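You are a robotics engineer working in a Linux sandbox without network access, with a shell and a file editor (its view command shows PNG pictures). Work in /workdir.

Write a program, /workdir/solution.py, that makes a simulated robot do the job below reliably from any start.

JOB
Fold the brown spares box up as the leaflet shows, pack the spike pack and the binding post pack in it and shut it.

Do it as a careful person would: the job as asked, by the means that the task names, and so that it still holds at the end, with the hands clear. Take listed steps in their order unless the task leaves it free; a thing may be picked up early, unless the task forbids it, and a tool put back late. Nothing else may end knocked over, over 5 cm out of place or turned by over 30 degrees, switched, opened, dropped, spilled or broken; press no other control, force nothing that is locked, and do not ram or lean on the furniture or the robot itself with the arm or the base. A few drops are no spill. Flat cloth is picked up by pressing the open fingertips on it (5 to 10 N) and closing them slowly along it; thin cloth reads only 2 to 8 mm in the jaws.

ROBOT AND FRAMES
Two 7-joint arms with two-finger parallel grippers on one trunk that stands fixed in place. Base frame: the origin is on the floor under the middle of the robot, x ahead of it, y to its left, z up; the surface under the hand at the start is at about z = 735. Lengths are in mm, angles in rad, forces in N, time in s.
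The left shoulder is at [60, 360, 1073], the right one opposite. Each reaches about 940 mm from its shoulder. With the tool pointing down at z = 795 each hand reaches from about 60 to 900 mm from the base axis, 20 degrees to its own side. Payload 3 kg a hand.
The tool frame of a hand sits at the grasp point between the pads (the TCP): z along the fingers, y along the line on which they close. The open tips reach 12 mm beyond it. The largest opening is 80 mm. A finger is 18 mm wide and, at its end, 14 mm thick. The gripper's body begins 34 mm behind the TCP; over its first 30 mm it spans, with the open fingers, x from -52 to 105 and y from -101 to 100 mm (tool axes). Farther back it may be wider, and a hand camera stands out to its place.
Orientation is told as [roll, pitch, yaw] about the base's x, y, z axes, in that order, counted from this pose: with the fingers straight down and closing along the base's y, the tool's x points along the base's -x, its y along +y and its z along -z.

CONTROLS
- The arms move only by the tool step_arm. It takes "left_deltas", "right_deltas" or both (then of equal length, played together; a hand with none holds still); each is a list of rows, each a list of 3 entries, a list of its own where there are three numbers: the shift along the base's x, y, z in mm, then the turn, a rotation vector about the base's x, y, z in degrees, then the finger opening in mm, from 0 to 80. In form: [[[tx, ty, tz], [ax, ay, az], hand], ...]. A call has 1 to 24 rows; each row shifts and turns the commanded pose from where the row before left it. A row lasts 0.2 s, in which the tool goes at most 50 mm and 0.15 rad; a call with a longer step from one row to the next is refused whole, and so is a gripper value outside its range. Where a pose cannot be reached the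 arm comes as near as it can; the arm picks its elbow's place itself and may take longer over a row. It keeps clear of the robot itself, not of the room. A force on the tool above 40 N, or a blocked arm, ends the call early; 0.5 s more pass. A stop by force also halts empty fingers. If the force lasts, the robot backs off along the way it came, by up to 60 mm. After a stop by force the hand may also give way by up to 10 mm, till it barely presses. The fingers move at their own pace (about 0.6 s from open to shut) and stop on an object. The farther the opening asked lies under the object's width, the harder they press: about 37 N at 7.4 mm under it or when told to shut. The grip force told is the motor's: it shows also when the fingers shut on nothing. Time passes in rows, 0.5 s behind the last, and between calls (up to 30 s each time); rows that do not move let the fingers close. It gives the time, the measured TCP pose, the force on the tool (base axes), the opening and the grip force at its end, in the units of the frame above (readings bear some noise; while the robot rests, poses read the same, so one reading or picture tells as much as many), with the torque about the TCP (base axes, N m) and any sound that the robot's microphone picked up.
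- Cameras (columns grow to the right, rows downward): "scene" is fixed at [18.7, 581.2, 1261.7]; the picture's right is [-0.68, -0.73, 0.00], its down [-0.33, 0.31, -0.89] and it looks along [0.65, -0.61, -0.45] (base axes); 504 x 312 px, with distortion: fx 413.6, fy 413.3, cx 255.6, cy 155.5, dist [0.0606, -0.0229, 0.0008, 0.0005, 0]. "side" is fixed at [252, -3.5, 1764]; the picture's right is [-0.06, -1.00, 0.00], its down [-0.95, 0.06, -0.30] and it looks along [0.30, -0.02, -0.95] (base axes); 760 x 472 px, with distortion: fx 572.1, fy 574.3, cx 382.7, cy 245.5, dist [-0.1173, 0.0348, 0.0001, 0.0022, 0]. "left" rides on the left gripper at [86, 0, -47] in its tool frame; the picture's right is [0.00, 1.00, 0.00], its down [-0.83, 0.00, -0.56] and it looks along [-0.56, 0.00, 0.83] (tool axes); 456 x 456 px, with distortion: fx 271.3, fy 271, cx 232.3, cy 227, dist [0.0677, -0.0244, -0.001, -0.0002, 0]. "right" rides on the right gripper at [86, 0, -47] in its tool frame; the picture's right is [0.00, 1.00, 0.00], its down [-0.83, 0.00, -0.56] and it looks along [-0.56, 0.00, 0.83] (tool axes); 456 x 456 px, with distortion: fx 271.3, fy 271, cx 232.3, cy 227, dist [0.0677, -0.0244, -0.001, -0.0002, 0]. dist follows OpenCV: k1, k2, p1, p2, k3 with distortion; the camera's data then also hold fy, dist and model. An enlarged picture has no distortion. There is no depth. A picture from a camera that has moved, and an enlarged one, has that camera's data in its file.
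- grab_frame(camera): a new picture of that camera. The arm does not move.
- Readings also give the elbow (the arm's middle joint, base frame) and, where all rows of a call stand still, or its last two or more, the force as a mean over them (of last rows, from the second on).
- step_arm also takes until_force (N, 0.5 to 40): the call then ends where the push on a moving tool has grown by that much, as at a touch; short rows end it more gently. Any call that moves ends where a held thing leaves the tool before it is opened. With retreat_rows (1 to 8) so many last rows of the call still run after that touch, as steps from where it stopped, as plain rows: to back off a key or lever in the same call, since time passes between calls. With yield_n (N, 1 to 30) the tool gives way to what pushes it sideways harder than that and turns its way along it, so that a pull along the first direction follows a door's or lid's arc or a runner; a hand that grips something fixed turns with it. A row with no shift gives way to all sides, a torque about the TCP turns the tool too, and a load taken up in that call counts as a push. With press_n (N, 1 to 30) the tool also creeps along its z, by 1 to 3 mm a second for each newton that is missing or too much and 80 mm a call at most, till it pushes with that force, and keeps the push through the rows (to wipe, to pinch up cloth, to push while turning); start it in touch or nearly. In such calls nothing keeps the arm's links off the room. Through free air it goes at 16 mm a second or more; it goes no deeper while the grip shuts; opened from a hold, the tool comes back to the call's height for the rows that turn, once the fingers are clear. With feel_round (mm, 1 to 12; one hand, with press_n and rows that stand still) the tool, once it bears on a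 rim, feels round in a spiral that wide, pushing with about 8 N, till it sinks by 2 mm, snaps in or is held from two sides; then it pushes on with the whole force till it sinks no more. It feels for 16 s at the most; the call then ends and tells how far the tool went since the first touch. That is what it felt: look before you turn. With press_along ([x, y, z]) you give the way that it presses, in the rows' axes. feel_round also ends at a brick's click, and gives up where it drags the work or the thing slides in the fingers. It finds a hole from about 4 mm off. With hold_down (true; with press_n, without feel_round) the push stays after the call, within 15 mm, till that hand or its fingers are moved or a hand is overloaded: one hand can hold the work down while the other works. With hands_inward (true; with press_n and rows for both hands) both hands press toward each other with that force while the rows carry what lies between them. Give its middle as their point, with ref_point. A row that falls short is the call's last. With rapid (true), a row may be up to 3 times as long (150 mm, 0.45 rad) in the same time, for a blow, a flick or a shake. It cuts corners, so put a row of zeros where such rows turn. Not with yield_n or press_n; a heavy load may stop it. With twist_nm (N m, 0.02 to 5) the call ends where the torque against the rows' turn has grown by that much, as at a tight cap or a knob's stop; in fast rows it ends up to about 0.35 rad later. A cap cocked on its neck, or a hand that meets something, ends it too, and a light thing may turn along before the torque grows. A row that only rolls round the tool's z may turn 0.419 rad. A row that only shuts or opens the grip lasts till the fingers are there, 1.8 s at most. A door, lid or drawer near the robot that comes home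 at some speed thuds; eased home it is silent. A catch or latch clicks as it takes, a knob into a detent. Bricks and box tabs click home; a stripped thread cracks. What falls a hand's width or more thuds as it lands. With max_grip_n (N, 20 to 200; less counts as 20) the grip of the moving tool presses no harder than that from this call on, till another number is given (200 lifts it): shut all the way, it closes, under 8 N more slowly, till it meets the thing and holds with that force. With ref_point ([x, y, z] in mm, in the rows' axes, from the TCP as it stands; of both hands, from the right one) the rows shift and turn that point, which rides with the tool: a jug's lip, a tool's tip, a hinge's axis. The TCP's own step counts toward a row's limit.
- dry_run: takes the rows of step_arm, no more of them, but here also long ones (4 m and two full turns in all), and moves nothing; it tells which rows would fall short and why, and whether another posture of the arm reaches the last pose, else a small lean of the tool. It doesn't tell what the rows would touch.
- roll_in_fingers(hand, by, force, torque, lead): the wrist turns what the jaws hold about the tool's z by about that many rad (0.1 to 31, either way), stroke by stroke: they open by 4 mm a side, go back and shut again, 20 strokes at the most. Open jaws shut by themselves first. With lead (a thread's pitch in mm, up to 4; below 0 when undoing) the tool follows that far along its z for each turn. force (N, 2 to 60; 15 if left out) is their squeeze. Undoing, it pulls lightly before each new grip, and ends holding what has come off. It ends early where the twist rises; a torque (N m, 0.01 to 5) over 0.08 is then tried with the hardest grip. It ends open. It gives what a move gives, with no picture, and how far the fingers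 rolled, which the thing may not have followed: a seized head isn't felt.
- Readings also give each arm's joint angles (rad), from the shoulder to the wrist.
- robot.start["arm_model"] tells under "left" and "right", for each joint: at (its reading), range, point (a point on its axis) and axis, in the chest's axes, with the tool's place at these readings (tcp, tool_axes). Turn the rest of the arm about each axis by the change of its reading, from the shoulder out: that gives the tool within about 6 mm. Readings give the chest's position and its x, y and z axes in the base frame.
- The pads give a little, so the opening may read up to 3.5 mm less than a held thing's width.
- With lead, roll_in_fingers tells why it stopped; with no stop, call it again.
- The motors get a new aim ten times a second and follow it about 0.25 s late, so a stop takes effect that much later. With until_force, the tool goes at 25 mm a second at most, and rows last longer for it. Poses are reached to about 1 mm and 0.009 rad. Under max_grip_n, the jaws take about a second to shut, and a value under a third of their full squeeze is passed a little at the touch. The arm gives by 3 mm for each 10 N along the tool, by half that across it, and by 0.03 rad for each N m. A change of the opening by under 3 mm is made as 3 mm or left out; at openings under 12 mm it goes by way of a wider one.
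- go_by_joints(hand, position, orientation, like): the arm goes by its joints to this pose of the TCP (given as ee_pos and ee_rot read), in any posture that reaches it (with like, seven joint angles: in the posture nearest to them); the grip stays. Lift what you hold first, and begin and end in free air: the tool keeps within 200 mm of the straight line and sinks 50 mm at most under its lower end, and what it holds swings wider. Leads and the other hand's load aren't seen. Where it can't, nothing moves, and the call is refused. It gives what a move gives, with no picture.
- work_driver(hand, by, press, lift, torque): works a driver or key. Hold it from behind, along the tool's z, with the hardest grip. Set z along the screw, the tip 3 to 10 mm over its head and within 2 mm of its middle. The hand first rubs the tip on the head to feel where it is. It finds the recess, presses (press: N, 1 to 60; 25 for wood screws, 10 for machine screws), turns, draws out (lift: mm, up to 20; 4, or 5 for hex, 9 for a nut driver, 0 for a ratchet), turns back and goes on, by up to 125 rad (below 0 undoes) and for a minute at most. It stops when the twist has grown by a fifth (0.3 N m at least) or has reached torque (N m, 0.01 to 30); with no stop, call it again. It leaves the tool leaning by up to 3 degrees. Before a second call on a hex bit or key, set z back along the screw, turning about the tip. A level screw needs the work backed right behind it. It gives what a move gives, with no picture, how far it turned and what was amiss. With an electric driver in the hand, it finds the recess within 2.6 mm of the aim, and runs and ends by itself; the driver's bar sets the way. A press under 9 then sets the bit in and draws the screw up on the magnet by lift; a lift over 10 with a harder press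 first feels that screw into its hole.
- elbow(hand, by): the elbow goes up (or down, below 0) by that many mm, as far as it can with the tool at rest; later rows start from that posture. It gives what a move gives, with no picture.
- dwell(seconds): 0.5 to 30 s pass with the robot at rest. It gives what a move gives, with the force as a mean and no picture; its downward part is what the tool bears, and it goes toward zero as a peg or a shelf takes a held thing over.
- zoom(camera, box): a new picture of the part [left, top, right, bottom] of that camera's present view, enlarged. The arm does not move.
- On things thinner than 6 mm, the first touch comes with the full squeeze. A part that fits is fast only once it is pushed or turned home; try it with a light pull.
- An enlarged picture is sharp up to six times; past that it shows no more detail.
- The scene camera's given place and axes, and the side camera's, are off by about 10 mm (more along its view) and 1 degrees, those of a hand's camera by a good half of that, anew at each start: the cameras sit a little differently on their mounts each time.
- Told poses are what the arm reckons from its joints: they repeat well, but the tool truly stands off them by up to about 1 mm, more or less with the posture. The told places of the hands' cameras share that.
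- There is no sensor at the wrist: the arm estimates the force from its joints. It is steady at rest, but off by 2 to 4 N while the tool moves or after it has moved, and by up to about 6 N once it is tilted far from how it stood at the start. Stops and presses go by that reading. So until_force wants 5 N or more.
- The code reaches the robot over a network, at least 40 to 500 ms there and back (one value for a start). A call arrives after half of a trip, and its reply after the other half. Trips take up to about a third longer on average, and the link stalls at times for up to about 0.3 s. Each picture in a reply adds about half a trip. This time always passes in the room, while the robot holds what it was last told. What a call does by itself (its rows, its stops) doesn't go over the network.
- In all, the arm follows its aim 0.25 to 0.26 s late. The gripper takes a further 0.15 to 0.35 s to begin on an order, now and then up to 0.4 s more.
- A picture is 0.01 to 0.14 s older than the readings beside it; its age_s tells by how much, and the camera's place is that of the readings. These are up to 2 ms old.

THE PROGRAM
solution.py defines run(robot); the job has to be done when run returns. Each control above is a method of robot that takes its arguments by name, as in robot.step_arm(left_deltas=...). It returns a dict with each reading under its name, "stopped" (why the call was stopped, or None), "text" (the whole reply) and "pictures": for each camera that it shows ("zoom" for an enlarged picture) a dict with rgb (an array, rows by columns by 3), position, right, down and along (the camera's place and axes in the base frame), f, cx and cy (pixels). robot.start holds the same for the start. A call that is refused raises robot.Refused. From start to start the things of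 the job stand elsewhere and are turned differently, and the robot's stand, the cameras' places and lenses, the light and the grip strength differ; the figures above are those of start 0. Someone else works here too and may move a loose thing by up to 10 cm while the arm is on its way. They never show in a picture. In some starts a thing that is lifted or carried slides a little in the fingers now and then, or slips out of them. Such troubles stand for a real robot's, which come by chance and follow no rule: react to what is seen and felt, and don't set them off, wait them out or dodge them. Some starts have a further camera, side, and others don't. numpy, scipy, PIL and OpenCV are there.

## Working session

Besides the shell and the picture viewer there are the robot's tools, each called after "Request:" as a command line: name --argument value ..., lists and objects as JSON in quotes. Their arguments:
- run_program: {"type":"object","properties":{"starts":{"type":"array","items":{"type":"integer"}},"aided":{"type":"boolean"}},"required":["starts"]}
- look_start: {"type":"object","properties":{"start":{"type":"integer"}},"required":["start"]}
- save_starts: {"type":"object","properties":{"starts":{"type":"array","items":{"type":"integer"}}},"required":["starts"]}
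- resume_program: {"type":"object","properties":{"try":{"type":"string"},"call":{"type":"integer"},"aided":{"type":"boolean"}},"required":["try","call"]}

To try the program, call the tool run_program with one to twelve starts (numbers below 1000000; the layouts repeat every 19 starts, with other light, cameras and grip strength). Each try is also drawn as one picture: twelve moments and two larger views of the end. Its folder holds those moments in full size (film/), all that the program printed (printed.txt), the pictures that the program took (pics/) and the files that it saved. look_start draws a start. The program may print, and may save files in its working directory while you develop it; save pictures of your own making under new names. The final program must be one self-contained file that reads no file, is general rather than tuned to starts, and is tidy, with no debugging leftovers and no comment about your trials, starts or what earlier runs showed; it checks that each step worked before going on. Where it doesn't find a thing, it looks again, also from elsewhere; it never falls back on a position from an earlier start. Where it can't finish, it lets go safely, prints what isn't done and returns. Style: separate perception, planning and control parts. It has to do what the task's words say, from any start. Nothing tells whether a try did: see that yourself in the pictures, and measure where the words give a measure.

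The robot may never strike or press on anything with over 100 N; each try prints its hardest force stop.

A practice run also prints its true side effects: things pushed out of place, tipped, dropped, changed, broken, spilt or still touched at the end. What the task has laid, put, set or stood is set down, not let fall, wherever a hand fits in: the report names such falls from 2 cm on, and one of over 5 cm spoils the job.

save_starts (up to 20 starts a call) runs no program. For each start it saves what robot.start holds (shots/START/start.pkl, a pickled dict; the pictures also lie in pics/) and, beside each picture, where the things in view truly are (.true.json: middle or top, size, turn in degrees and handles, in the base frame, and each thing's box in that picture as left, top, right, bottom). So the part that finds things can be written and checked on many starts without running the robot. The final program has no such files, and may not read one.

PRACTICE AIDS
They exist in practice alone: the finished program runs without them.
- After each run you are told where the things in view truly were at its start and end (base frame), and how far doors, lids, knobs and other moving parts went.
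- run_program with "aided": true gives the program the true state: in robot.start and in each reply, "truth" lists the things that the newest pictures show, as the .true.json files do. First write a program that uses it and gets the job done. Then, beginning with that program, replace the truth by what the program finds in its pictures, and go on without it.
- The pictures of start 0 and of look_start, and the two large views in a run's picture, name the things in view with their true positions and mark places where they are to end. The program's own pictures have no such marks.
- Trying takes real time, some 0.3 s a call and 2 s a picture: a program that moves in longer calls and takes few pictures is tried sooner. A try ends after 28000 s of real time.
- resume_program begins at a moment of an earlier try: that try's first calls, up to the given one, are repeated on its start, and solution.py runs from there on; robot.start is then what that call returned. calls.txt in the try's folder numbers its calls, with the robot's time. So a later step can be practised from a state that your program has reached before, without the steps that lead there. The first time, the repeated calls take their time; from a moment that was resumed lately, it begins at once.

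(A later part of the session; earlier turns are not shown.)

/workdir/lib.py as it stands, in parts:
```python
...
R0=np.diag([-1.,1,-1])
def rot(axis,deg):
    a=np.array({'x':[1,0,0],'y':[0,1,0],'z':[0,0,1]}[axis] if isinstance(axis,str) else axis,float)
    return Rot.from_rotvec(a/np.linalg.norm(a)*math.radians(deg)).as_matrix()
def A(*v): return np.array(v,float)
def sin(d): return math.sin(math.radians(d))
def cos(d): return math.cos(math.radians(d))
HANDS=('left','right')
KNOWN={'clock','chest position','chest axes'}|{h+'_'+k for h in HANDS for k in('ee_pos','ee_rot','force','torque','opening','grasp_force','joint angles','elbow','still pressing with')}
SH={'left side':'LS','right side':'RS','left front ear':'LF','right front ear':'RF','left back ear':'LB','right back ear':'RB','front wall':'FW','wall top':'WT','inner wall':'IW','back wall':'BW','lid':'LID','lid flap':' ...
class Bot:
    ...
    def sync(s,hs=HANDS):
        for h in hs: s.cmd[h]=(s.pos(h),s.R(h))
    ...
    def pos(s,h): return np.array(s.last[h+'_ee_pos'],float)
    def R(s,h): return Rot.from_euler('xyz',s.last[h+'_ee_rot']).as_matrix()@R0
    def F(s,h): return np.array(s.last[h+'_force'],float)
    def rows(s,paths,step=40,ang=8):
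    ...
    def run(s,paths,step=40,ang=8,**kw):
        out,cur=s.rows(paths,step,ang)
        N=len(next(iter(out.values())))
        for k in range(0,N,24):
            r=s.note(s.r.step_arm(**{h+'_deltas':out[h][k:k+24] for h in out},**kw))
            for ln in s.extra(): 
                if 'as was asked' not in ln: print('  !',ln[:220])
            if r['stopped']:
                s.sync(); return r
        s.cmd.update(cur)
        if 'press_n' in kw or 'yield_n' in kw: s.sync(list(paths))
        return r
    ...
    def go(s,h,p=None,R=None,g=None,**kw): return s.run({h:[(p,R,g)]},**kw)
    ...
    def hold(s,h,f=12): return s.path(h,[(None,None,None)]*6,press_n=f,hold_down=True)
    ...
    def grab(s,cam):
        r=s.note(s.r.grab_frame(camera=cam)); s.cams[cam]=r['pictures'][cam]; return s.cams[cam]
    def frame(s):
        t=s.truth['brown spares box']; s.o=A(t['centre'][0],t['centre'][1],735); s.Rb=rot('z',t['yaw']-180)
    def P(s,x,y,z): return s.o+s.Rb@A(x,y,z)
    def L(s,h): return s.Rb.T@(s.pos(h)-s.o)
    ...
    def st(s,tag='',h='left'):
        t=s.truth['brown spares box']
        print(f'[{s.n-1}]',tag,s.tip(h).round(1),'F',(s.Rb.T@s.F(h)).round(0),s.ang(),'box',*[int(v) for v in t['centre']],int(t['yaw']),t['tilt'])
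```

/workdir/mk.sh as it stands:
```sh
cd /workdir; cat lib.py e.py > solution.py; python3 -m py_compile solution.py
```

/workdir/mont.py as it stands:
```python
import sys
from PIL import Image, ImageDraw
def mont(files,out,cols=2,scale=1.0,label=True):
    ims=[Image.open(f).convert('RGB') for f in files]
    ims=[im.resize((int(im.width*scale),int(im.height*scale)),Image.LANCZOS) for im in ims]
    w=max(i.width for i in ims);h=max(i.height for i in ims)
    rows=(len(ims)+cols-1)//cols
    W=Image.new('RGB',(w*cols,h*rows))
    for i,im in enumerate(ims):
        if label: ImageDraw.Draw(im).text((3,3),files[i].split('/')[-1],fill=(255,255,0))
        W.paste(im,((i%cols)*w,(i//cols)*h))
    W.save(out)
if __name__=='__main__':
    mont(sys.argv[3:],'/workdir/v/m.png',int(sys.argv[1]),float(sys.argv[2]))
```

Request:
run_program --starts '[6]' --aided true

```text
start 6: the program ran to its end; ended at 31 s after 26 calls; force stops 0; side effects: spares box is still touched; spares box back is still touched; picture: runs/008_start6/film.png
truly, at the start (base frame, mm): brown spares box middle [590.0, -136.0, 736.0], turned 179.0 degrees; spike pack middle [610.0, 122.0, 746.0], turned -73.0 degrees; brown spares box inside top [590.0, -137.0, 738.0], turned 179.0 degrees; binding post pack middle [762.0, 206.0, 746.0], turned 168.0 degrees; oak diffuser block middle [630.0, 445.0, 760.0], turned -85.0 degrees; brown spares box right back ear middle [471.0, -246.0, 736.0], turned to 0.0 degrees (shut 90.0, open 0.0); brown spares box back wall middle [588.0, -248.0, 736.0], turned to -0.0 degrees (shut 90.0, open 0.0); brown spares box right side middle [472.0, -134.0, 736.0], turned to -0.0 degrees (shut 90.0, open 0.0); brown spares box right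 lid wing middle [479.0, -357.0, 736.0], turned to 0.0 degrees (shut 90.0, open 0.0); cherry diffuser block middle [755.0, 445.0, 775.0], turned -86.0 degrees; oak diffuser block middle [630.0, 525.0, 780.0], turned -90.0 degrees; brown spares box lid middle [586.0, -355.0, 736.0], turned to 0.0 degrees (shut 90.0, open 0.0); brown spares box inner wall middle [592.0, 34.0, 736.0], turned to -0.0 degrees (shut 90.0, open 0.0); brown spares box wall top middle [592.0, 5.0, 736.0], turned to -0.0 degrees (shut 90.0, open 0.0); brown spares box right front ear middle [474.0, -21.0, 736.0], turned to -0.0 degrees (shut 90.0, open 0.0); brown spares box left back ear middle [705.0, -249.0, 736.0], turned to 0.0 degrees (shut 90.0, open 0.0)
truly, at the end (base frame, mm): brown spares box middle [596.0, -135.0, 736.0], turned 178.0 degrees; spike pack middle [610.0, 122.0, 746.0], turned -73.0 degrees; brown spares box inside top [596.0, -137.0, 738.0], turned 178.0 degrees; binding post pack middle [762.0, 206.0, 746.0], turned 168.0 degrees; brown spares box back wall middle [592.0, -247.0, 736.0], turned to 0.1 degrees (shut 90.0, open 0.0); brown spares box left back ear middle [709.0, -251.0, 737.0], turned to 1.3 degrees (shut 90.0, open 0.0); brown spares box right front ear middle [484.0, -18.0, 740.0], turned to 0.1 degrees (shut 90.0, open 0.0); brown spares box right side middle [479.0, -130.0, 739.0], turned to 6.7 degrees (shut 90.0, open 0.0); brown spares box left side middle [713.0, -140.0, 737.0], turned to 0.1 degrees (shut 90.0, open 0.0); brown spares box lid middle [588.0, -354.0, 736.0], turned to -0.1 degrees (shut 90.0, open 0.0); brown spares box right back ear middle [475.0, -242.0, 740.0], turned to 1.3 degrees (shut 90.0, open 0.0); brown spares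 box left lid wing middle [694.0, -362.0, 737.0], turned to 0.0 degrees (shut 90.0, open 0.0); brown spares box right lid wing middle [481.0, -353.0, 736.0], turned to 0.0 degrees (shut 90.0, open 0.0); brown spares box front wall middle [601.0, -23.0, 737.0], turned to -0.0 degrees (shut 90.0, open 0.0); brown spares box wall top middle [602.0, 6.0, 737.0], turned to -0.0 degrees (shut 90.0, open 0.0); brown spares box inner wall middle [603.0, 35.0, 737.0], turned to -0.0 degrees (shut 90.0, open 0.0)
truly, parts that move: brown spares box right back ear turns from 90 (shut) to 0 (open) degrees: 0 at the start, 0 to 3.8 on the way, 1.3 at the end; brown spares box back wall turns from 90 (shut) to 0 (open) degrees: -0 at the start, -0 to 4.9 on the way, 0.1 at the end; brown spares box right side turns from 90 (shut) to 0 (open) degrees: -0 at the start, -0 to 15.1 on the way, 6.7 at the end; brown spares box right lid wing turns from 90 (shut) to 0 (open) degrees: 0 at the start, 0 to 0 on the way, 0 at the end; brown spares box lid turns from 90 (shut) to 0 (open) degrees: 0 at the start, -0.1 to 0 on the way, -0.1 at the end; brown spares box inner wall turns from 90 (shut) to 0 (open) degrees: -0 at the start, -0 to -0 on the way, -0 at the end; brown spares box wall top turns from 90 (shut) to 0 (open) degrees: -0 at the start, -0 to -0 on the way, -0 at the end; brown spares box right front ear turns from 90 (shut) to 0 (open) degrees: -0 at the start, -0 to 0.1 on the way, 0.1 at the end
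  ! left_mean force: [-0.19, 0.41, 0.23]
  ! right_mean force: [-7.5, -2.97, 22.16]
[4] press [ 30.2 -90.5   3.1] F [-8. -3. 24.]  box 590 -136 736 179 0
[5] l [-165.7   70.5   -2. ] F [-0. -0.  1.]  box 590 -136 736 179 0
[6] edge [-155.    70.1   -1.4] F [ 0. -1.  1.]  box 592 -135 736 179 0
[8] 5 [-153.8   69.6    1.6] F [-1. -1.  0.]  box 592 -135 736 179 0
[10] 10 [-153.5   69.9    6.1] F [-2. -0. -0.] RS=2 box 592 -135 738 179 1
[12] 15 [-153.2   69.7   10.4] F [-4.  0. -1.] BW=2 RS=4 LB=2 box 592 -135 739 179 2
[14] 20 [-152.2   70.7   14.4] F [-4.  2. -2.] RB=2 BW=3 RS=5 LB=3 box 593 -135 741 179 3
[16] 30 [-150.1   70.2   21.6] F [-8.  1. -2.] RB=4 BW=4 RS=9 LB=4 box 594 -135 743 178 4
[18] 40 [-146.1   71.1   28.4] F [-12.   4.  -1.] RB=4 BW=5 RS=15 LB=5 box 596 -135 744 178 5
[20] 50 [-134.8   70.1   36.5] F [0. 0. 1.] RS=7 box 597 -135 737 178 0
[22] 60 [-127.6   70.7   42.1] F [-0. -0. -0.] RS=7 box 597 -135 737 178 0
[24] free [-170.    70.5   47.1] F [-0. -0.  1.] RS=7 box 597 -135 736 178 0
[25] free [-170.    70.5   47.1] F [-0. -0.  1.] RS=7 box 596 -135 736 178 0
```

```bash
cd /workdir; sed -i "s/'still pressing with')/'still pressing with','mean force')/" lib.py; cat > e.py <<'EOF'
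def run(robot):
    b=Bot(robot); b.frame()
    RR=b.Rb@R0
    RL=b.Rb@rot('z',-90)@R0
    b.run({'right':[(b.P(40,0,60),RR,80)],'left':[(b.P(-165,120,100),RL,0)]})
    b.go('right',b.P(40,0,20))
    b.go('right',b.P(40,0,5),until_force=6)
    b.hold('right',25); b.st('press','right')
    h='left'; Y=40
    b.go(h,b.P(-165,Y,10)); b.st('l',h)
    b.go(h,b.P(-150,Y,10),until_force=5); b.st('edge',h)
    x=b.L(h)[0]
    for a in (10,20,30,40,50,60):
        b.go(h,b.P(x+51*(1-cos(a))+1,Y,10+51*sin(a)*.7),step=3); b.grab('side'); b.st(a,h)
    z=b.L(h)[2]
    b.go(h,b.P(-170,Y,z)); b.grab('side'); b.st('free',h)
    for x in (-120,-110,-100):
        b.go(h,b.P(-170,Y,35));b.go(h,b.P(x,Y,35),step=5); b.grab('side'); b.st(x,h)
        b.go(h,b.P(-170,Y,35)); b.grab('side'); b.st('free',h)
    b.r.dwell(seconds=20); b.grab('side'); b.st('free',h)
EOF
sh mk.sh
```

```text
(no output)
```

Request:
run_program --starts '[6]' --aided true

```text
start 6: the program ran to its end; ended at 54 s after 37 calls; force stops 1, the hardest at 40 N; side effects: spares box is still touched; picture: runs/009_start6/film.png
truly, at the start (base frame, mm): brown spares box middle [590.0, -136.0, 736.0], turned 179.0 degrees; spike pack middle [610.0, 122.0, 746.0], turned -73.0 degrees; brown spares box inside top [590.0, -137.0, 738.0], turned 179.0 degrees; binding post pack middle [762.0, 206.0, 746.0], turned 168.0 degrees; oak diffuser block middle [630.0, 445.0, 760.0], turned -85.0 degrees; brown spares box right back ear middle [471.0, -246.0, 736.0], turned to 0.0 degrees (shut 90.0, open 0.0); brown spares box back wall middle [588.0, -248.0, 736.0], turned to -0.0 degrees (shut 90.0, open 0.0); brown spares box right side middle [472.0, -134.0, 736.0], turned to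 -0.0 degrees (shut 90.0, open 0.0); brown spares box right lid wing middle [479.0, -357.0, 736.0], turned to 0.0 degrees (shut 90.0, open 0.0); cherry diffuser block middle [755.0, 445.0, 775.0], turned -86.0 degrees; oak diffuser block middle [630.0, 525.0, 780.0], turned -90.0 degrees; brown spares box lid middle [586.0, -355.0, 736.0], turned to 0.0 degrees (shut 90.0, open 0.0); brown spares box inner wall middle [592.0, 34.0, 736.0], turned to -0.0 degrees (shut 90.0, open 0.0); brown spares box wall top middle [592.0, 5.0, 736.0], turned to -0.0 degrees (shut 90.0, open 0.0); brown spares box right front ear middle [474.0, -21.0, 736.0], turned to -0.0 degrees (shut 90.0, open 0.0); brown spares box left back ear middle [705.0, -249.0, 736.0], turned to 0.0 degrees (shut 90.0, open 0.0)
truly, at the end (base frame, mm): brown spares box middle [592.0, -135.0, 736.0], turned 179.0 degrees; spike pack middle [610.0, 122.0, 746.0], turned -73.0 degrees; brown spares box inside top [592.0, -136.0, 738.0], turned 179.0 degrees; binding post pack middle [762.0, 206.0, 746.0], turned 168.0 degrees; brown spares box left side middle [709.0, -137.0, 736.0], turned to 0.1 degrees (shut 90.0, open 0.0); brown spares box back wall middle [590.0, -247.0, 736.0], turned to 0.1 degrees (shut 90.0, open 0.0); brown spares box front wall middle [594.0, -22.0, 736.0], turned to 0.0 degrees (shut 90.0, open 0.0); brown spares box left back ear middle [707.0, -248.0, 737.0], turned to 0.1 degrees (shut 90.0, open 0.0); brown spares box left front ear middle [711.0, -24.0, 737.0], turned to 0.0 degrees (shut 90.0, open 0.0); brown spares box wall top middle [594.0, 6.0, 737.0], turned to -0.0 degrees (shut 90.0, open 0.0); brown spares box right side middle [475.0, -133.0, 737.0], turned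 to 0.1 degrees (shut 90.0, open 0.0); brown spares box right front ear middle [477.0, -20.0, 737.0], turned to -0.0 degrees (shut 90.0, open 0.0); brown spares box inner wall middle [595.0, 35.0, 737.0], turned to -0.0 degrees (shut 90.0, open 0.0); brown spares box right back ear middle [473.0, -245.0, 737.0], turned to 0.0 degrees (shut 90.0, open 0.0); brown spares box lid middle [588.0, -354.0, 737.0], turned to -0.0 degrees (shut 90.0, open 0.0); brown spares box left lid wing middle [695.0, -359.0, 736.0], turned to 0.0 degrees (shut 90.0, open 0.0)
truly, parts that move: brown spares box right back ear turns from 90 (shut) to 0 (open) degrees: 0 at the start, 0 to 0 on the way, 0 at the end; brown spares box back wall turns from 90 (shut) to 0 (open) degrees: -0 at the start, -0 to 0.1 on the way, 0.1 at the end; brown spares box right side turns from 90 (shut) to 0 (open) degrees: -0 at the start, -0 to 0.1 on the way, 0.1 at the end; brown spares box right lid wing turns from 90 (shut) to 0 (open) degrees: 0 at the start, 0 to 0 on the way, 0 at the end; brown spares box lid turns from 90 (shut) to 0 (open) degrees: 0 at the start, 0 to 0 on the way, -0 at the end; brown spares box inner wall turns from 90 (shut) to 0 (open) degrees: -0 at the start, -0 to -0 on the way, -0 at the end; brown spares box wall top turns from 90 (shut) to 0 (open) degrees: -0 at the start, -0 to -0 on the way, -0 at the end; brown spares box right front ear turns from 90 (shut) to 0 (open) degrees: -0 at the start, -0 to -0 on the way, -0 at the end
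w 1: the arm would meet the other arm; short by 20.0 mm and 0.0 rad)
  ! stops so far: 1, the hardest at 40 N
[5] l [-165.4  113.4   80.7] F [ 0. -0.  0.]  box 591 -135 736 179 0
  ! left hand out of reach, approached as far as the arm can: row 1 (row 1: the arm would meet the other arm; short by 15.0 mm and 0.0 rad)
  ! stops so far: 1, the hardest at 40 N
[6] edge [-165.4  113.5   80.6] F [ 0. -0.  0.]  box 591 -135 736 179 0
  ! stops so far: 1, the hardest at 40 N
[8] 10 [-178.4  112.9   86.8] F [ 1. -0. -0.]  box 591 -135 736 179 0
  ! stops so far: 1, the hardest at 40 N
[10] 20 [-176.5  113.    92.5] F [-1.  0. -0.]  box 591 -135 736 179 0
  ! stops so far: 1, the hardest at 40 N
[12] 30 [-172.6  113.5   98.8] F [-1. -1.  0.]  box 591 -135 736 179 0
  ! stops so far: 1, the hardest at 40 N
[14] 40 [-167.6  113.   104.1] F [ 0. -0. -1.]  box 591 -135 736 179 0
  ! stops so far: 1, the hardest at 40 N
[16] 50 [-161.3  113.8  108.6] F [ 0. -0. -0.]  box 591 -135 736 179 0
  ! stops so far: 1, the hardest at 40 N
[18] 60 [-154.1  113.5  111.8] F [-0.  1.  1.]  box 591 -135 736 179 0
  ! stops so far: 1, the hardest at 40 N
[20] free [-185.1  114.1  194.3] F [0. 0. 0.]  box 591 -135 736 179 0
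  ! stops so far: 1, the hardest at 40 N
  ! left hand out of reach, approached as far as the arm can: row 8 (row 8: the arm would meet the other arm; short by 3.0 mm and 0.0 rad)
  ! stops so far: 1, the hardest at 40 N
[23] -120 [-148.4  113.2  106.5] F [0. 0. 0.]  box 591 -135 736 179 0
  ! stops so far: 1, the hardest at 40 N
[25] free [-197.7  113.3  105.5] F [-1. -1. -0.]  box 591 -135 736 179 0
  ! stops so far: 1, the hardest at 40 N
  ! left hand out of reach, approached as far as the arm can: row 10 (row 10: the arm would meet the other arm; short by 3.0 mm and 0.0 rad)
  ! stops so far: 1, the hardest at 40 N
[28] -110 [-150.2  113.2  105.4] F [1. 1. 2.]  box 591 -135 736 179 0
  ! stops so far: 1, the hardest at 40 N
[30] free [-210.2  113.9  105.5] F [-0. -1.  0.]  box 591 -135 736 179 0
  ! stops so far: 1, the hardest at 40 N
  ! left hand out of reach, approached as far as the arm can: row 13 (row 13: the arm would meet the other arm; short by 5.0 mm and 0.0 rad)
  ! stops so far: 1, the hardest at 40 N
[33] -100 [-153.   112.9  105.8] F [0. 0. 0.]  box 591 -135 736 179 0
  ! stops so far: 1, the hardest at 40 N
[35] free [-223.2  114.2  106.1] F [0. 1. 0.]  box 592 -135 736 179 0
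[36] free [-223.2  114.2  106.1] F [0. 1. 0.]  box 592 -135 736 179 0
```

```bash
cd /workdir; head -12 runs/009_start6/printed.txt | cut -c1-250; python3 mont.py 2 1 runs/009_start6/pics/0{07,09}_side.png 2>/dev/null || ls runs/009_start6/pics
```

```text
  ! stops so far: 1, the hardest at 40 N
  ! stopped in row 1 (right hand): the force on the tool passed its limit at 40 N (the readings are from after the stop); the commanded pose is now the measured one
  ! stops so far: 1, the hardest at 40 N
[4] press [39.9  0.5  3. ] F [-10.  -5.  27.]  box 590 -135 736 179 0
  ! left hand out of reach, approached as far as the arm can: row 1 (row 1: the arm would meet the other arm; short by 20.0 mm and 0.0 rad)
  ! stops so far: 1, the hardest at 40 N
[5] l [-165.4  113.4   80.7] F [ 0. -0.  0.]  box 591 -135 736 179 0
  ! left hand out of reach, approached as far as the arm can: row 1 (row 1: the arm would meet the other arm; short by 15.0 mm and 0.0 rad)
  ! stops so far: 1, the hardest at 40 N
[6] edge [-165.4  113.5   80.6] F [ 0. -0.  0.]  box 591 -135 736 179 0
  ! stops so far: 1, the hardest at 40 N
[8] 10 [-178.4  112.9   86.8] F [ 1. -0. -0.]  box 591 -135 736 179 0
000_left.json
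000_left.png
000_right.json
000_right.png
000_scene.json
000_scene.png
000_side.json
000_side.png
009_side.json
009_side.png
012_side.json
012_side.png
014_side.json
014_side.png
016_side.json
016_side.png
019_side.json
019_side.png
021_side.json
021_side.png
023_side.json
023_side.png
027_side.json
027_side.png
029_side.json
029_side.png
033_side.json
033_side.png
035_side.json
035_side.png
039_side.json
039_side.png
041_side.json
041_side.png
044_side.json
044_side.png
```

```bash
cd /workdir; cat >> lib.py <<'EOF'
    def dry(s,paths):
        g=dict(s.grip); out,cur=s.rows(paths,1e9,1e9); s.grip=g
        return s.r.dry_run(**{h+'_deltas':out[h] for h in out})
EOF
cat > e.py <<'EOF'
import re,time
def run(robot):
    b=Bot(robot); b.frame()
    b.run({'left':[(A(550,250,900),R0,0)],'right':[(A(550,-250,900),R0,0)]})
    first=True
    for name,yl,yr in (('camback',0,0),('camout',-90,90),('camin',90,-90),('Lout Rin',-90,-90),('Lback Rout',0,90),('Lback Rin',0,-90)):
        res=[]
        for t in (0,15,30,45):
            RL=rot('x',-t)@rot('z',yl)@R0; RR=rot('x',t)@rot('z',yr)@R0
            def W(R,y): return (A(550,y,800)-R@A(0,0,12),R,0)
            ys=[200]+list(range(150,-1,-10))
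            r=b.dry({'left':[W(RL,y) for y in ys],'right':[W(RR,-y) for y in ys]})
            if first: print(r); first=False
            m=re.search(r'row (\d+): ([^;]*);',r['text'])
            res.append((t,2*ys[int(m.group(1))-1],m.group(2)[-20:]) if m else (t,None))
        print(name,res)
EOF
sh mk.sh
```

```text
(no output)
```

Request:
run_program --starts '[6]' --aided true

```text
start 6: the program ran to its end; ended at 4 s after 25 calls; force stops 0; side effects: none; picture: runs/010_start6/film.png
truly, at the start (base frame, mm): brown spares box middle [590.0, -136.0, 736.0], turned 179.0 degrees; spike pack middle [610.0, 122.0, 746.0], turned -73.0 degrees; brown spares box inside top [590.0, -137.0, 738.0], turned 179.0 degrees; binding post pack middle [762.0, 206.0, 746.0], turned 168.0 degrees; oak diffuser block middle [630.0, 445.0, 760.0], turned -85.0 degrees; brown spares box right back ear middle [471.0, -246.0, 736.0], turned to 0.0 degrees (shut 90.0, open 0.0); brown spares box back wall middle [588.0, -248.0, 736.0], turned to -0.0 degrees (shut 90.0, open 0.0); brown spares box right side middle [472.0, -134.0, 736.0], turned to -0.0 degrees (shut 90.0, open 0.0); brown spares box right lid wing middle [479.0, -357.0, 736.0], turned to 0.0 degrees (shut 90.0, open 0.0); cherry diffuser block middle [755.0, 445.0, 775.0], turned -86.0 degrees; oak diffuser block middle [630.0, 525.0, 780.0], turned -90.0 degrees; brown spares box lid middle [586.0, -355.0, 736.0], turned to 0.0 degrees (shut 90.0, open 0.0); brown spares box inner wall middle [592.0, 34.0, 736.0], turned to -0.0 degrees (shut 90.0, open 0.0); brown spares box wall top middle [592.0, 5.0, 736.0], turned to -0.0 degrees (shut 90.0, open 0.0); brown spares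 box right front ear middle [474.0, -21.0, 736.0], turned to -0.0 degrees (shut 90.0, open 0.0); brown spares box left back ear middle [705.0, -249.0, 736.0], turned to 0.0 degrees (shut 90.0, open 0.0)
truly, at the end (base frame, mm): brown spares box middle [590.0, -136.0, 736.0], turned 179.0 degrees; spike pack middle [610.0, 122.0, 746.0], turned -73.0 degrees; brown spares box inside top [590.0, -137.0, 738.0], turned 179.0 degrees; binding post pack middle [762.0, 206.0, 746.0], turned 168.0 degrees; brown spares box back wall middle [588.0, -248.0, 736.0], turned to -0.0 degrees (shut 90.0, open 0.0); brown spares box right back ear middle [471.0, -246.0, 736.0], turned to 0.0 degrees (shut 90.0, open 0.0); brown spares box lid middle [586.0, -355.0, 736.0], turned to 0.0 degrees (shut 90.0, open 0.0); brown spares box right lid wing middle [479.0, -357.0, 736.0], turned to 0.0 degrees (shut 90.0, open 0.0); brown spares box right side middle [472.0, -134.0, 736.0], turned to -0.0 degrees (shut 90.0, open 0.0); brown spares box left back ear middle [705.0, -249.0, 736.0], turned to 0.0 degrees (shut 90.0, open 0.0); brown spares box left lid wing middle [693.0, -360.0, 736.0], turned to 0.0 degrees (shut 90.0, open 0.0); brown spares box left side middle [707.0, -138.0, 736.0], turned to 0.0 degrees (shut 90.0, open 0.0); oak diffuser block middle [630.0, 445.0, 760.0], turned -85.0 degrees; brown spares box lid flap middle [584.0, -457.0, 736.0], turned to 0.0 degrees (shut 90.0, open 0.0); brown spares box inner wall middle [592.0, 34.0, 736.0], turned to -0.0 degrees (shut 90.0, open 0.0); brown spares box front wall middle [591.0, -23.0, 736.0], turned to -0.0 degrees (shut 90.0, open 0.0)
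truly, parts that move: brown spares box right back ear turns from 90 (shut) to 0 (open) degrees: 0 at the start, 0 to 0 on the way, 0 at the end; brown spares box back wall turns from 90 (shut) to 0 (open) degrees: -0 at the start, -0 to -0 on the way, -0 at the end; brown spares box right side turns from 90 (shut) to 0 (open) degrees: -0 at the start, -0 to -0 on the way, -0 at the end; brown spares box right lid wing turns from 90 (shut) to 0 (open) degrees: 0 at the start, 0 to 0 on the way, 0 at the end; brown spares box lid turns from 90 (shut) to 0 (open) degrees: 0 at the start, 0 to 0 on the way, 0 at the end; brown spares box inner wall turns from 90 (shut) to 0 (open) degrees: -0 at the start, -0 to -0 on the way, -0 at the end; brown spares box wall top turns from 90 (shut) to 0 (open) degrees: -0 at the start, -0 to -0 on the way, -0 at the end; brown spares box right front ear turns from 90 (shut) to 0 (open) degrees: -0 at the start, -0 to -0 on the way, -0 at the end
217.0, 736.0], 'now': 0.0, 'shut_open': [90.0, 0.0]}, {'name': 'brown spares box lid', 'centre': [586.0, -355.0, 736.0], 'moves': 'turns', 'axis': [-1.0, 0.02, 0.0], 'pivot': [587.0, -273.0, 736.0], 'now': 0.0, 'shut_open': [90.0, 0.0]}, {'name': 'brown spares box right lid wing', 'centre': [479.0, -357.0, 736.0], 'handles': [[464.0, -368.0, 736.0]], 'moves': 'turns', 'axis': [0.02, 1.0, 0.0], 'pivot': [499.0, -354.0, 736.0], 'now': 0.0, 'shut_open': [90.0, 0.0]}, {'name': 'brown spares box right side', 'centre': [472.0, -134.0, 736.0], 'moves': 'turns', 'axis': [0.02, 1.0, 0.0], 'pivot': [498.0, -134.0, 736.0], 'now': -0.0, 'shut_open': [90.0, 0.0]}, {'name': 'brown spares box left back ear', 'centre': [705.0, -249.0, 736.0], 'handles': [[694.0, -271.0, 736.0]], 'moves': 'turns', 'axis': [-1.0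, 0.02, 0.0], 'pivot': [706.0, -221.0, 736.0], 'now': 0.0, 'shut_open': [90.0, 0.0]}, {'name': 'brown spares box left lid wing', 'centre': [693.0, -360.0, 736.0], 'handles': [[708.0, -372.0, 736.0]], 'moves': 'turns', 'axis': [-0.02, -1.0, 0.0], 'pivot': [673.0, -356.0, 736.0], 'now': 0.0, 'shut_open': [90.0, 0.0]}, {'name': 'brown spares box left side', 'centre': [707.0, -138.0, 736.0], 'moves': 'turns', 'axis': [-0.02, -1.0, 0.0], 'pivot': [681.0, -137.0, 736.0], 'now': 0.0, 'shut_open': [90.0, 0.0]}, {'name': 'oak diffuser block', 'centre': [630.0, 445.0, 760.0], 'size': [40.0, 40.0, 50.0], 'yaw': -85.0, 'tilt': 0, 'foot_top_z': [735.0, 785.0]}, {'name': 'brown spares box lid flap', 'centre': [584.0, -457.0, 736.0], 'handles': [[584.0, -471.0, 736.0]], 'moves': 'turns', 'axis': [-1.0, 0.02, 0.0], 'pivot': [585.0, -436.0, 736.0], 'now': 0.0, 'shut_open': [90.0, 0.0]}, {'name': 'brown spares box inner wall', 'centre': [592.0, 34.0, 736.0], 'handles': [[593.0, 51.0, 736.0]], 'moves': 'turns', 'axis': [1.0, -0.02, 0.0], 'pivot': [592.0, 9.0, 736.0], 'now': -0.0, 'shut_open': [90.0, 0.0]}, {'name': 'brown spares box front wall', 'centre': [591.0, -23.0, 736.0], 'moves': 'turns', 'axis': [1.0, -0.02, 0.0], 'pivot': [591.0, -49.0, 736.0], 'now': -0.0, 'shut_open': [90.0, 0.0]}], 'pictures': {}}
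camback [(0, None), (15, None), (30, None), (45, None)]
camout [(0, 100, 'd meet the other arm'), (15, 0, 'd meet the other arm'), (30, None), (45, None)]
camin [(0, None), (15, None), (30, None), (45, None)]
Lout Rin [(0, None), (15, None), (30, None), (45, None)]
Lback Rout [(0, None), (15, None), (30, None), (45, None)]
Lback Rin [(0, None), (15, None), (30, None), (45, None)]
```

```bash
cd /workdir; head -c 900 runs/010_start6/printed.txt; cat > e.py <<'EOF'
import re,time
def run(robot):
    b=Bot(robot); b.frame()
    b.run({'left':[(A(550,250,900),R0,0)],'right':[(A(550,-250,900),R0,0)]})
    def W(R,y): return (A(550,y,800)-R@A(0,0,12),R,0)
    for name,yl,yr in (('camback',0,0),('camout',-90,90),('camin',90,-90),('Lback Rout',0,90)):
        for t in (0,15,30):
            RL=rot('x',-t)@rot('z',yl)@R0; RR=rot('x',t)@rot('z',yr)@R0
            b.run({'left':[W(RL,200)],'right':[W(RR,-200)]})
            b.run({'left':[W(RL,60)],'right':[W(RR,-60)]},step=10); b.sync()
            b.run({'left':[W(RL,10)],'right':[W(RR,-10)]},step=4); b.sync()
            tl=b.pos('left')+12*b.R('left')[:,2]; tr=b.pos('right')+12*b.R('right')[:,2]
            print(name,t,(tl-tr).round(0),b.last['left_elbow'],b.last['right_elbow'])
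            if t==15: b.grab('side')
            b.run({'left':[W(RL,200)],'right':[W(RR,-200)]})
EOF
sed -i "s/if 'as was asked' not in ln: print('  !',ln\[:220\])/if 'as was asked' not in ln and 'stops so far' not in ln: print('  !',ln.replace('hand out of reach, approached as far as the arm can:','short')[:200])/" lib.py; sh mk.sh
```

```text
{'stopped': None, 'text': 'every row is in reach', 'every row is in reach': '', 'truth': [{'name': 'brown spares box', 'centre': [590.0, -136.0, 736.0], 'size': [183.0, 173.0, 3.0], 'yaw': 179.0, 'tilt': 0, 'foot_top_z': [735.0, 738.0]}, {'name': 'spike pack', 'centre': [610.0, 122.0, 746.0], 'size': [70.0, 44.0, 22.0], 'yaw': -73.0, 'tilt': 0, 'foot_top_z': [735.0, 757.0]}, {'name': 'brown spares box inside', 'top': [590.0, -137.0, 738.0], 'size': [156.0, 136.0], 'yaw': 179.0}, {'name': 'binding post pack', 'centre': [762.0, 206.0, 746.0], 'size': [78.0, 48.0, 22.0], 'yaw': 168.0, 'tilt': 0, 'foot_top_z': [735.0, 757.0]}, {'name': 'brown spares box back wall', 'centre': [588.0, -248.0, 736.0], 'moves': 'turns', 'axis': [-1.0, 0.02, 0.0], 'pivot': [588.0, -222.0, 736.0], 'now': -0.0, 'shut_open': [90.0, 0.0]}, {'name': 'brown spares box right back ear', 'centre': [471.0, -246.0, 736.0], 
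```

Request:
run_program --starts '[6]' --aided true

```text
start 6: the program ran to its end; ended at 112 s after 53 calls; force stops 14, the hardest at 76 N; side effects: none; picture: runs/011_start6/film.png
truly, at the start (base frame, mm): brown spares box middle [590.0, -136.0, 736.0], turned 179.0 degrees; spike pack middle [610.0, 122.0, 746.0], turned -73.0 degrees; brown spares box inside top [590.0, -137.0, 738.0], turned 179.0 degrees; binding post pack middle [762.0, 206.0, 746.0], turned 168.0 degrees; oak diffuser block middle [630.0, 445.0, 760.0], turned -85.0 degrees; brown spares box right back ear middle [471.0, -246.0, 736.0], turned to 0.0 degrees (shut 90.0, open 0.0); brown spares box back wall middle [588.0, -248.0, 736.0], turned to -0.0 degrees (shut 90.0, open 0.0); brown spares box right side middle [472.0, -134.0, 736.0], turned to -0.0 degrees (shut 90.0, open 0.0); brown spares box right lid wing middle [479.0, -357.0, 736.0], turned to 0.0 degrees (shut 90.0, open 0.0); cherry diffuser block middle [755.0, 445.0, 775.0], turned -86.0 degrees; oak diffuser block middle [630.0, 525.0, 780.0], turned -90.0 degrees; brown spares box lid middle [586.0, -355.0, 736.0], turned to 0.0 degrees (shut 90.0, open 0.0); brown spares box inner wall middle [592.0, 34.0, 736.0], turned to -0.0 degrees (shut 90.0, open 0.0); brown spares box wall top middle [592.0, 5.0, 736.0], turned to -0.0 degrees (shut 90.0, open 0.0); brown spares box right front ear middle [474.0, -21.0, 736.0], turned to -0.0 degrees (shut 90.0, open 0.0); brown spares box left back ear middle [705.0, -249.0, 736.0], turned to 0.0 degrees (shut 90.0, open 0.0)
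truly, at the end (base frame, mm): brown spares box middle [590.0, -136.0, 736.0], turned 179.0 degrees; spike pack middle [610.0, 122.0, 746.0], turned -73.0 degrees; brown spares box inside top [590.0, -137.0, 738.0], turned 179.0 degrees; binding post pack middle [762.0, 206.0, 746.0], turned 168.0 degrees; brown spares box back wall middle [588.0, -248.0, 736.0], turned to -0.0 degrees (shut 90.0, open 0.0); brown spares box right back ear middle [471.0, -246.0, 736.0], turned to 0.0 degrees (shut 90.0, open 0.0); brown spares box right side middle [472.0, -134.0, 736.0], turned to -0.0 degrees (shut 90.0, open 0.0); brown spares box lid middle [586.0, -355.0, 736.0], turned to 0.0 degrees (shut 90.0, open 0.0); brown spares box left back ear middle [705.0, -249.0, 736.0], turned to 0.0 degrees (shut 90.0, open 0.0); brown spares box right lid wing middle [479.0, -357.0, 736.0], turned to 0.0 degrees (shut 90.0, open 0.0); brown spares box left side middle [707.0, -138.0, 736.0], turned to 0.0 degrees (shut 90.0, open 0.0); brown spares box inner wall middle [592.0, 34.0, 736.0], turned to -0.0 degrees (shut 90.0, open 0.0); brown spares box front wall middle [591.0, -23.0, 736.0], turned to -0.0 degrees (shut 90.0, open 0.0); brown spares box right front ear middle [474.0, -21.0, 736.0], turned to -0.0 degrees (shut 90.0, open 0.0); brown spares box wall top middle [592.0, 5.0, 736.0], turned to -0.0 degrees (shut 90.0, open 0.0); brown spares box left lid wing middle [693.0, -360.0, 736.0], turned to 0.0 degrees (shut 90.0, open 0.0)
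truly, parts that move: brown spares box right back ear turns from 90 (shut) to 0 (open) degrees: 0 at the start, 0 to 0 on the way, 0 at the end; brown spares box back wall turns from 90 (shut) to 0 (open) degrees: -0 at the start, -0 to -0 on the way, -0 at the end; brown spares box right side turns from 90 (shut) to 0 (open) degrees: -0 at the start, -0 to -0 on the way, -0 at the end; brown spares box right lid wing turns from 90 (shut) to 0 (open) degrees: 0 at the start, 0 to 0 on the way, 0 at the end; brown spares box lid turns from 90 (shut) to 0 (open) degrees: 0 at the start, 0 to 0 on the way, 0 at the end; brown spares box inner wall turns from 90 (shut) to 0 (open) degrees: -0 at the start, -0 to -0 on the way, -0 at the end; brown spares box wall top turns from 90 (shut) to 0 (open) degrees: -0 at the start, -0 to -0 on the way, -0 at the end; brown spares box right front ear turns from 90 (shut) to 0 (open) degrees: -0 at the start, -0 to -0 on the way, -0 at the end
ol passed its limit at 40 N (the readings are from after the stop); the commanded pose is now the measured one
  ! stopped in row 6 (left hand): the arm was blocked (hand on the other arm); the commanded pose is now the measured one
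camout 0 [ -0. 102.  -0.] [353.1, 448.0, 1186.2] [288.9, -300.9, 1298.9]
  ! stopped in row 13 (right hand): the force on the tool passed its limit at 50 N (the readings are from after the stop) (hand on the other arm); the commanded pose is now the measured one
camout 15 [ 1. 61.  1.] [351.0, 488.8, 1146.0] [306.9, -341.1, 1285.9]
camout 30 [-1. 29. -1.] [348.1, 508.9, 1111.8] [326.0, -379.1, 1260.9]
  ! left short row 10 (row 10: the arm would meet the other arm; short by 5.0 mm and 0.0 rad)
  ! stopped in row 5 (left hand): the force on the tool passed its limit at 46 N (the readings are from after the stop) (hand on the other arm); the commanded pose is now the measured one
camin 0 [  1. 198.   4.] [255.3, 277.9, 1322.0] [252.1, -264.0, 1319.0]
  ! stopped in row 14 (right hand): the force on the tool passed its limit at 45 N (the readings are from after the stop) (hand on the other arm); the commanded pose is now the measured one
  ! stopped in row 7 (left hand): the force on the tool passed its limit at 76 N (the readings are from after the stop) (hand on the other arm); the commanded pose is now the measured one
camin 15 [  1. 136.  -1.] [303.0, 370.2, 1291.0] [295.9, -348.0, 1298.9]
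  ! stopped in row 10 (right hand): the force on the tool passed its limit at 60 N (the readings are from after the stop) (hand on the other arm); the commanded pose is now the measured one
camin 30 [ 1. 83.  1.] [320.0, 398.9, 1267.0] [316.0, -385.8, 1274.0]
  ! stopped in row 2 (right hand): the force on the tool passed its limit at 47 N (the readings are from after the stop) (hand on the other arm); the commanded pose is now the measured one
Lback Rout 0 [ -1. 146.  -2.] [300.2, 342.2, 1294.1] [320.9, -394.9, 1266.0]
  ! stopped in row 7 (right hand): the force on the tool passed its limit at 46 N (the readings are from after the stop) (hand on the other arm); the commanded pose is now the measured one
Lback Rout 15 [ -1. 106.  -2.] [313.1, 374.0, 1280.1] [329.0, -426.1, 1246.0]
  ! stopped in row 13 (left hand): the force on the tool passed its limit at 42 N (the readings are from after the stop) (hand on the other arm); the commanded pose is now the measured one
Lback Rout 30 [ 1. 47.  4.] [336.1, 424.1, 1234.9] [344.2, -457.2, 1202.0]
```

```bash
cd /workdir; cat > e.py <<'EOF'
def run(robot):
    b=Bot(robot); b.frame()
    RL=b.Rb@rot('x',-8)@rot('z',-90)@R0
    RR=b.Rb@rot('z',90)@R0
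    b.run({'left':[(b.P(0,50,60),RL,80)],'right':[(b.P(-165,-100,100),RR,0)]})
    b.go('left',b.P(0,50,20))
    b.go('left',b.P(0,50,5),until_force=6)
    b.hold('left',18); b.st('press','left')
    h='right'; Y=-50
    b.go(h,b.P(-165,Y,10)); b.st('l',h)
    b.go(h,b.P(-150,Y,10),until_force=5); b.st('edge',h)
    x=b.L(h)[0]
    for a in (10,20,30,40,50,60):
        b.go(h,b.P(x+51*(1-cos(a))+1,Y,10+51*sin(a)*.7),step=3); b.grab('side'); b.st(a,h)
    z=b.L(h)[2]
    b.go(h,b.P(-170,Y,z)); b.grab('side'); b.st('free',h)
    for x in (-120,-110,-100):
        b.go(h,b.P(-170,Y,35));b.go(h,b.P(x,Y,35),step=5); b.grab('side'); b.st(x,h)
        b.go(h,b.P(-170,Y,35)); b.grab('side'); b.st('free',h)
    b.r.dwell(seconds=20); b.grab('side'); b.st('free',h)
EOF
sh mk.sh
```

```text
(no output)
```

Request:
run_program --starts '[6]' --aided true

```text
start 6: the program ran to its end; ended at 54 s after 37 calls; force stops 0; side effects: spares box is still touched; picture: runs/012_start6/film.png
truly, at the start (base frame, mm): brown spares box middle [590.0, -136.0, 736.0], turned 179.0 degrees; spike pack middle [610.0, 122.0, 746.0], turned -73.0 degrees; brown spares box inside top [590.0, -137.0, 738.0], turned 179.0 degrees; binding post pack middle [762.0, 206.0, 746.0], turned 168.0 degrees; oak diffuser block middle [630.0, 445.0, 760.0], turned -85.0 degrees; brown spares box right back ear middle [471.0, -246.0, 736.0], turned to 0.0 degrees (shut 90.0, open 0.0); brown spares box back wall middle [588.0, -248.0, 736.0], turned to -0.0 degrees (shut 90.0, open 0.0); brown spares box right side middle [472.0, -134.0, 736.0], turned to -0.0 degrees (shut 90.0, open 0.0); brown spares box right lid wing middle [479.0, -357.0, 736.0], turned to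 0.0 degrees (shut 90.0, open 0.0); cherry diffuser block middle [755.0, 445.0, 775.0], turned -86.0 degrees; oak diffuser block middle [630.0, 525.0, 780.0], turned -90.0 degrees; brown spares box lid middle [586.0, -355.0, 736.0], turned to 0.0 degrees (shut 90.0, open 0.0); brown spares box inner wall middle [592.0, 34.0, 736.0], turned to -0.0 degrees (shut 90.0, open 0.0); brown spares box wall top middle [592.0, 5.0, 736.0], turned to -0.0 degrees (shut 90.0, open 0.0); brown spares box right front ear middle [474.0, -21.0, 736.0], turned to -0.0 degrees (shut 90.0, open 0.0); brown spares box left back ear middle [705.0, -249.0, 736.0], turned to 0.0 degrees (shut 90.0, open 0.0)
truly, at the end (base frame, mm): brown spares box middle [592.0, -138.0, 736.0], turned 179.0 degrees; spike pack middle [610.0, 122.0, 746.0], turned -73.0 degrees; brown spares box inside top [592.0, -139.0, 738.0], turned 179.0 degrees; binding post pack middle [762.0, 206.0, 746.0], turned 168.0 degrees; brown spares box front wall middle [594.0, -25.0, 736.0], turned to 0.0 degrees (shut 90.0, open 0.0); brown spares box right side middle [475.0, -136.0, 737.0], turned to 0.1 degrees (shut 90.0, open 0.0); brown spares box right back ear middle [474.0, -248.0, 737.0], turned to 0.0 degrees (shut 90.0, open 0.0); brown spares box wall top middle [594.0, 4.0, 737.0], turned to -0.0 degrees (shut 90.0, open 0.0); brown spares box inner wall middle [594.0, 32.0, 737.0], turned to -0.0 degrees (shut 90.0, open 0.0); brown spares box left side middle [709.0, -139.0, 737.0], turned to 0.0 degrees (shut 90.0, open 0.0); brown spares box left front ear middle [711.0, -27.0, 737.0], turned to 0.0 degrees (shut 90.0, open 0.0); brown spares box right front ear middle [477.0, -24.0, 737.0], turned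 to 0.0 degrees (shut 90.0, open 0.0); brown spares box back wall middle [591.0, -250.0, 736.0], turned to 0.0 degrees (shut 90.0, open 0.0); brown spares box right lid wing middle [483.0, -359.0, 737.0], turned to 0.0 degrees (shut 90.0, open 0.0); brown spares box left back ear middle [708.0, -251.0, 737.0], turned to 0.0 degrees (shut 90.0, open 0.0); brown spares box lid middle [590.0, -357.0, 737.0], turned to -0.0 degrees (shut 90.0, open 0.0)
truly, parts that move: brown spares box right back ear turns from 90 (shut) to 0 (open) degrees: 0 at the start, 0 to 0 on the way, 0 at the end; brown spares box back wall turns from 90 (shut) to 0 (open) degrees: -0 at the start, -0 to -0 on the way, 0 at the end; brown spares box right side turns from 90 (shut) to 0 (open) degrees: -0 at the start, -0 to 1 on the way, 0.1 at the end; brown spares box right lid wing turns from 90 (shut) to 0 (open) degrees: 0 at the start, 0 to 0 on the way, 0 at the end; brown spares box lid turns from 90 (shut) to 0 (open) degrees: 0 at the start, 0 to 0 on the way, -0 at the end; brown spares box inner wall turns from 90 (shut) to 0 (open) degrees: -0 at the start, -0 to -0 on the way, -0 at the end; brown spares box wall top turns from 90 (shut) to 0 (open) degrees: -0 at the start, -0 to -0 on the way, -0 at the end; brown spares box right front ear turns from 90 (shut) to 0 (open) degrees: -0 at the start, -0 to -0 on the way, 0 at the end
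[4] press [ 0.5 47.7  4.1] F [-4.  3. 18.]  box 591 -137 736 179 0
[5] l [-165.   -49.4   -1.2] F [-0. -1.  1.]  box 591 -137 736 179 0
[6] edge [-154.2  -50.1   -1.5] F [ 0. -1.  0.]  box 592 -137 736 179 0
[8] 10 [-153.2  -49.9    3.9] F [-3. -2. -1.]  box 592 -137 736 179 0
[10] 20 [-150.6  -49.8    9.9] F [-0. -0.  0.]  box 592 -137 736 179 0
[12] 30 [-146.5  -49.5   15.6] F [-0. -0.  0.]  box 592 -137 736 179 0
[14] 40 [-141.3  -49.6   20.8] F [-2.  1.  0.]  box 592 -137 736 179 0
[16] 50 [-135.2  -49.9   25.6] F [-1. -1.  2.]  box 592 -137 736 179 0
[18] 60 [-127.9  -49.3   28.7] F [-1. -2.  1.]  box 592 -137 736 179 0
[20] free [-169.9  -49.7   28.3] F [-0. -1.  2.]  box 592 -137 736 179 0
[23] -120 [-120.3  -49.6   23.4] F [-1.  0.  1.]  box 592 -137 736 179 0
[25] free [-170.5  -50.    22.7] F [ 0. -0.  1.]  box 592 -137 736 179 0
[28] -110 [-110.3  -49.6   23. ] F [-2. -1.  2.]  box 592 -137 736 179 0
[30] free [-170.2  -50.    23.2] F [ 0. -0.  2.]  box 592 -137 736 179 0
[33] -100 [-100.8  -50.3   22.7] F [-2. -2.  1.]  box 592 -137 736 179 0
[35] free [-170.3  -50.5   23.3] F [ 1. -0.  1.]  box 592 -137 736 179 0
[36] free [-170.3  -50.5   23.3] F [ 1. -0.  1.]  box 592 -138 736 179 0
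```

```bash
cd /workdir; cat > e.py <<'EOF'
def run(robot):
    b=Bot(robot); b.o=A(590,-136,735); b.Rb=rot('z',-1)
    h='right'; Y=-50
    x=b.L(h)[0]
    for k in range(4):
        x+=1.5; b.go(h,b.P(x,Y,10)); b.st('pre',h)
        if -b.F(h)[0]>7: break
    for a in (5,10,15,20,30,40,50,60):
        b.go(h,b.P(x+51*(1-cos(a)),Y,10+51*sin(a)),step=3); b.grab('side'); b.st(a,h)
    z=b.L(h)[2]
    b.go(h,b.P(-170,Y,z)); b.grab('side'); b.st('free',h)
    for x in (-120,-110,-100):
        b.go(h,b.P(-170,Y,35));b.go(h,b.P(x,Y,35),step=5); b.grab('side'); b.st(x,h)
        b.go(h,b.P(-170,Y,35)); b.grab('side'); b.st('free',h)
    b.r.dwell(seconds=20); b.grab('side'); b.st('free',h)
EOF
sh mk.sh
```

```text
(no output)
```

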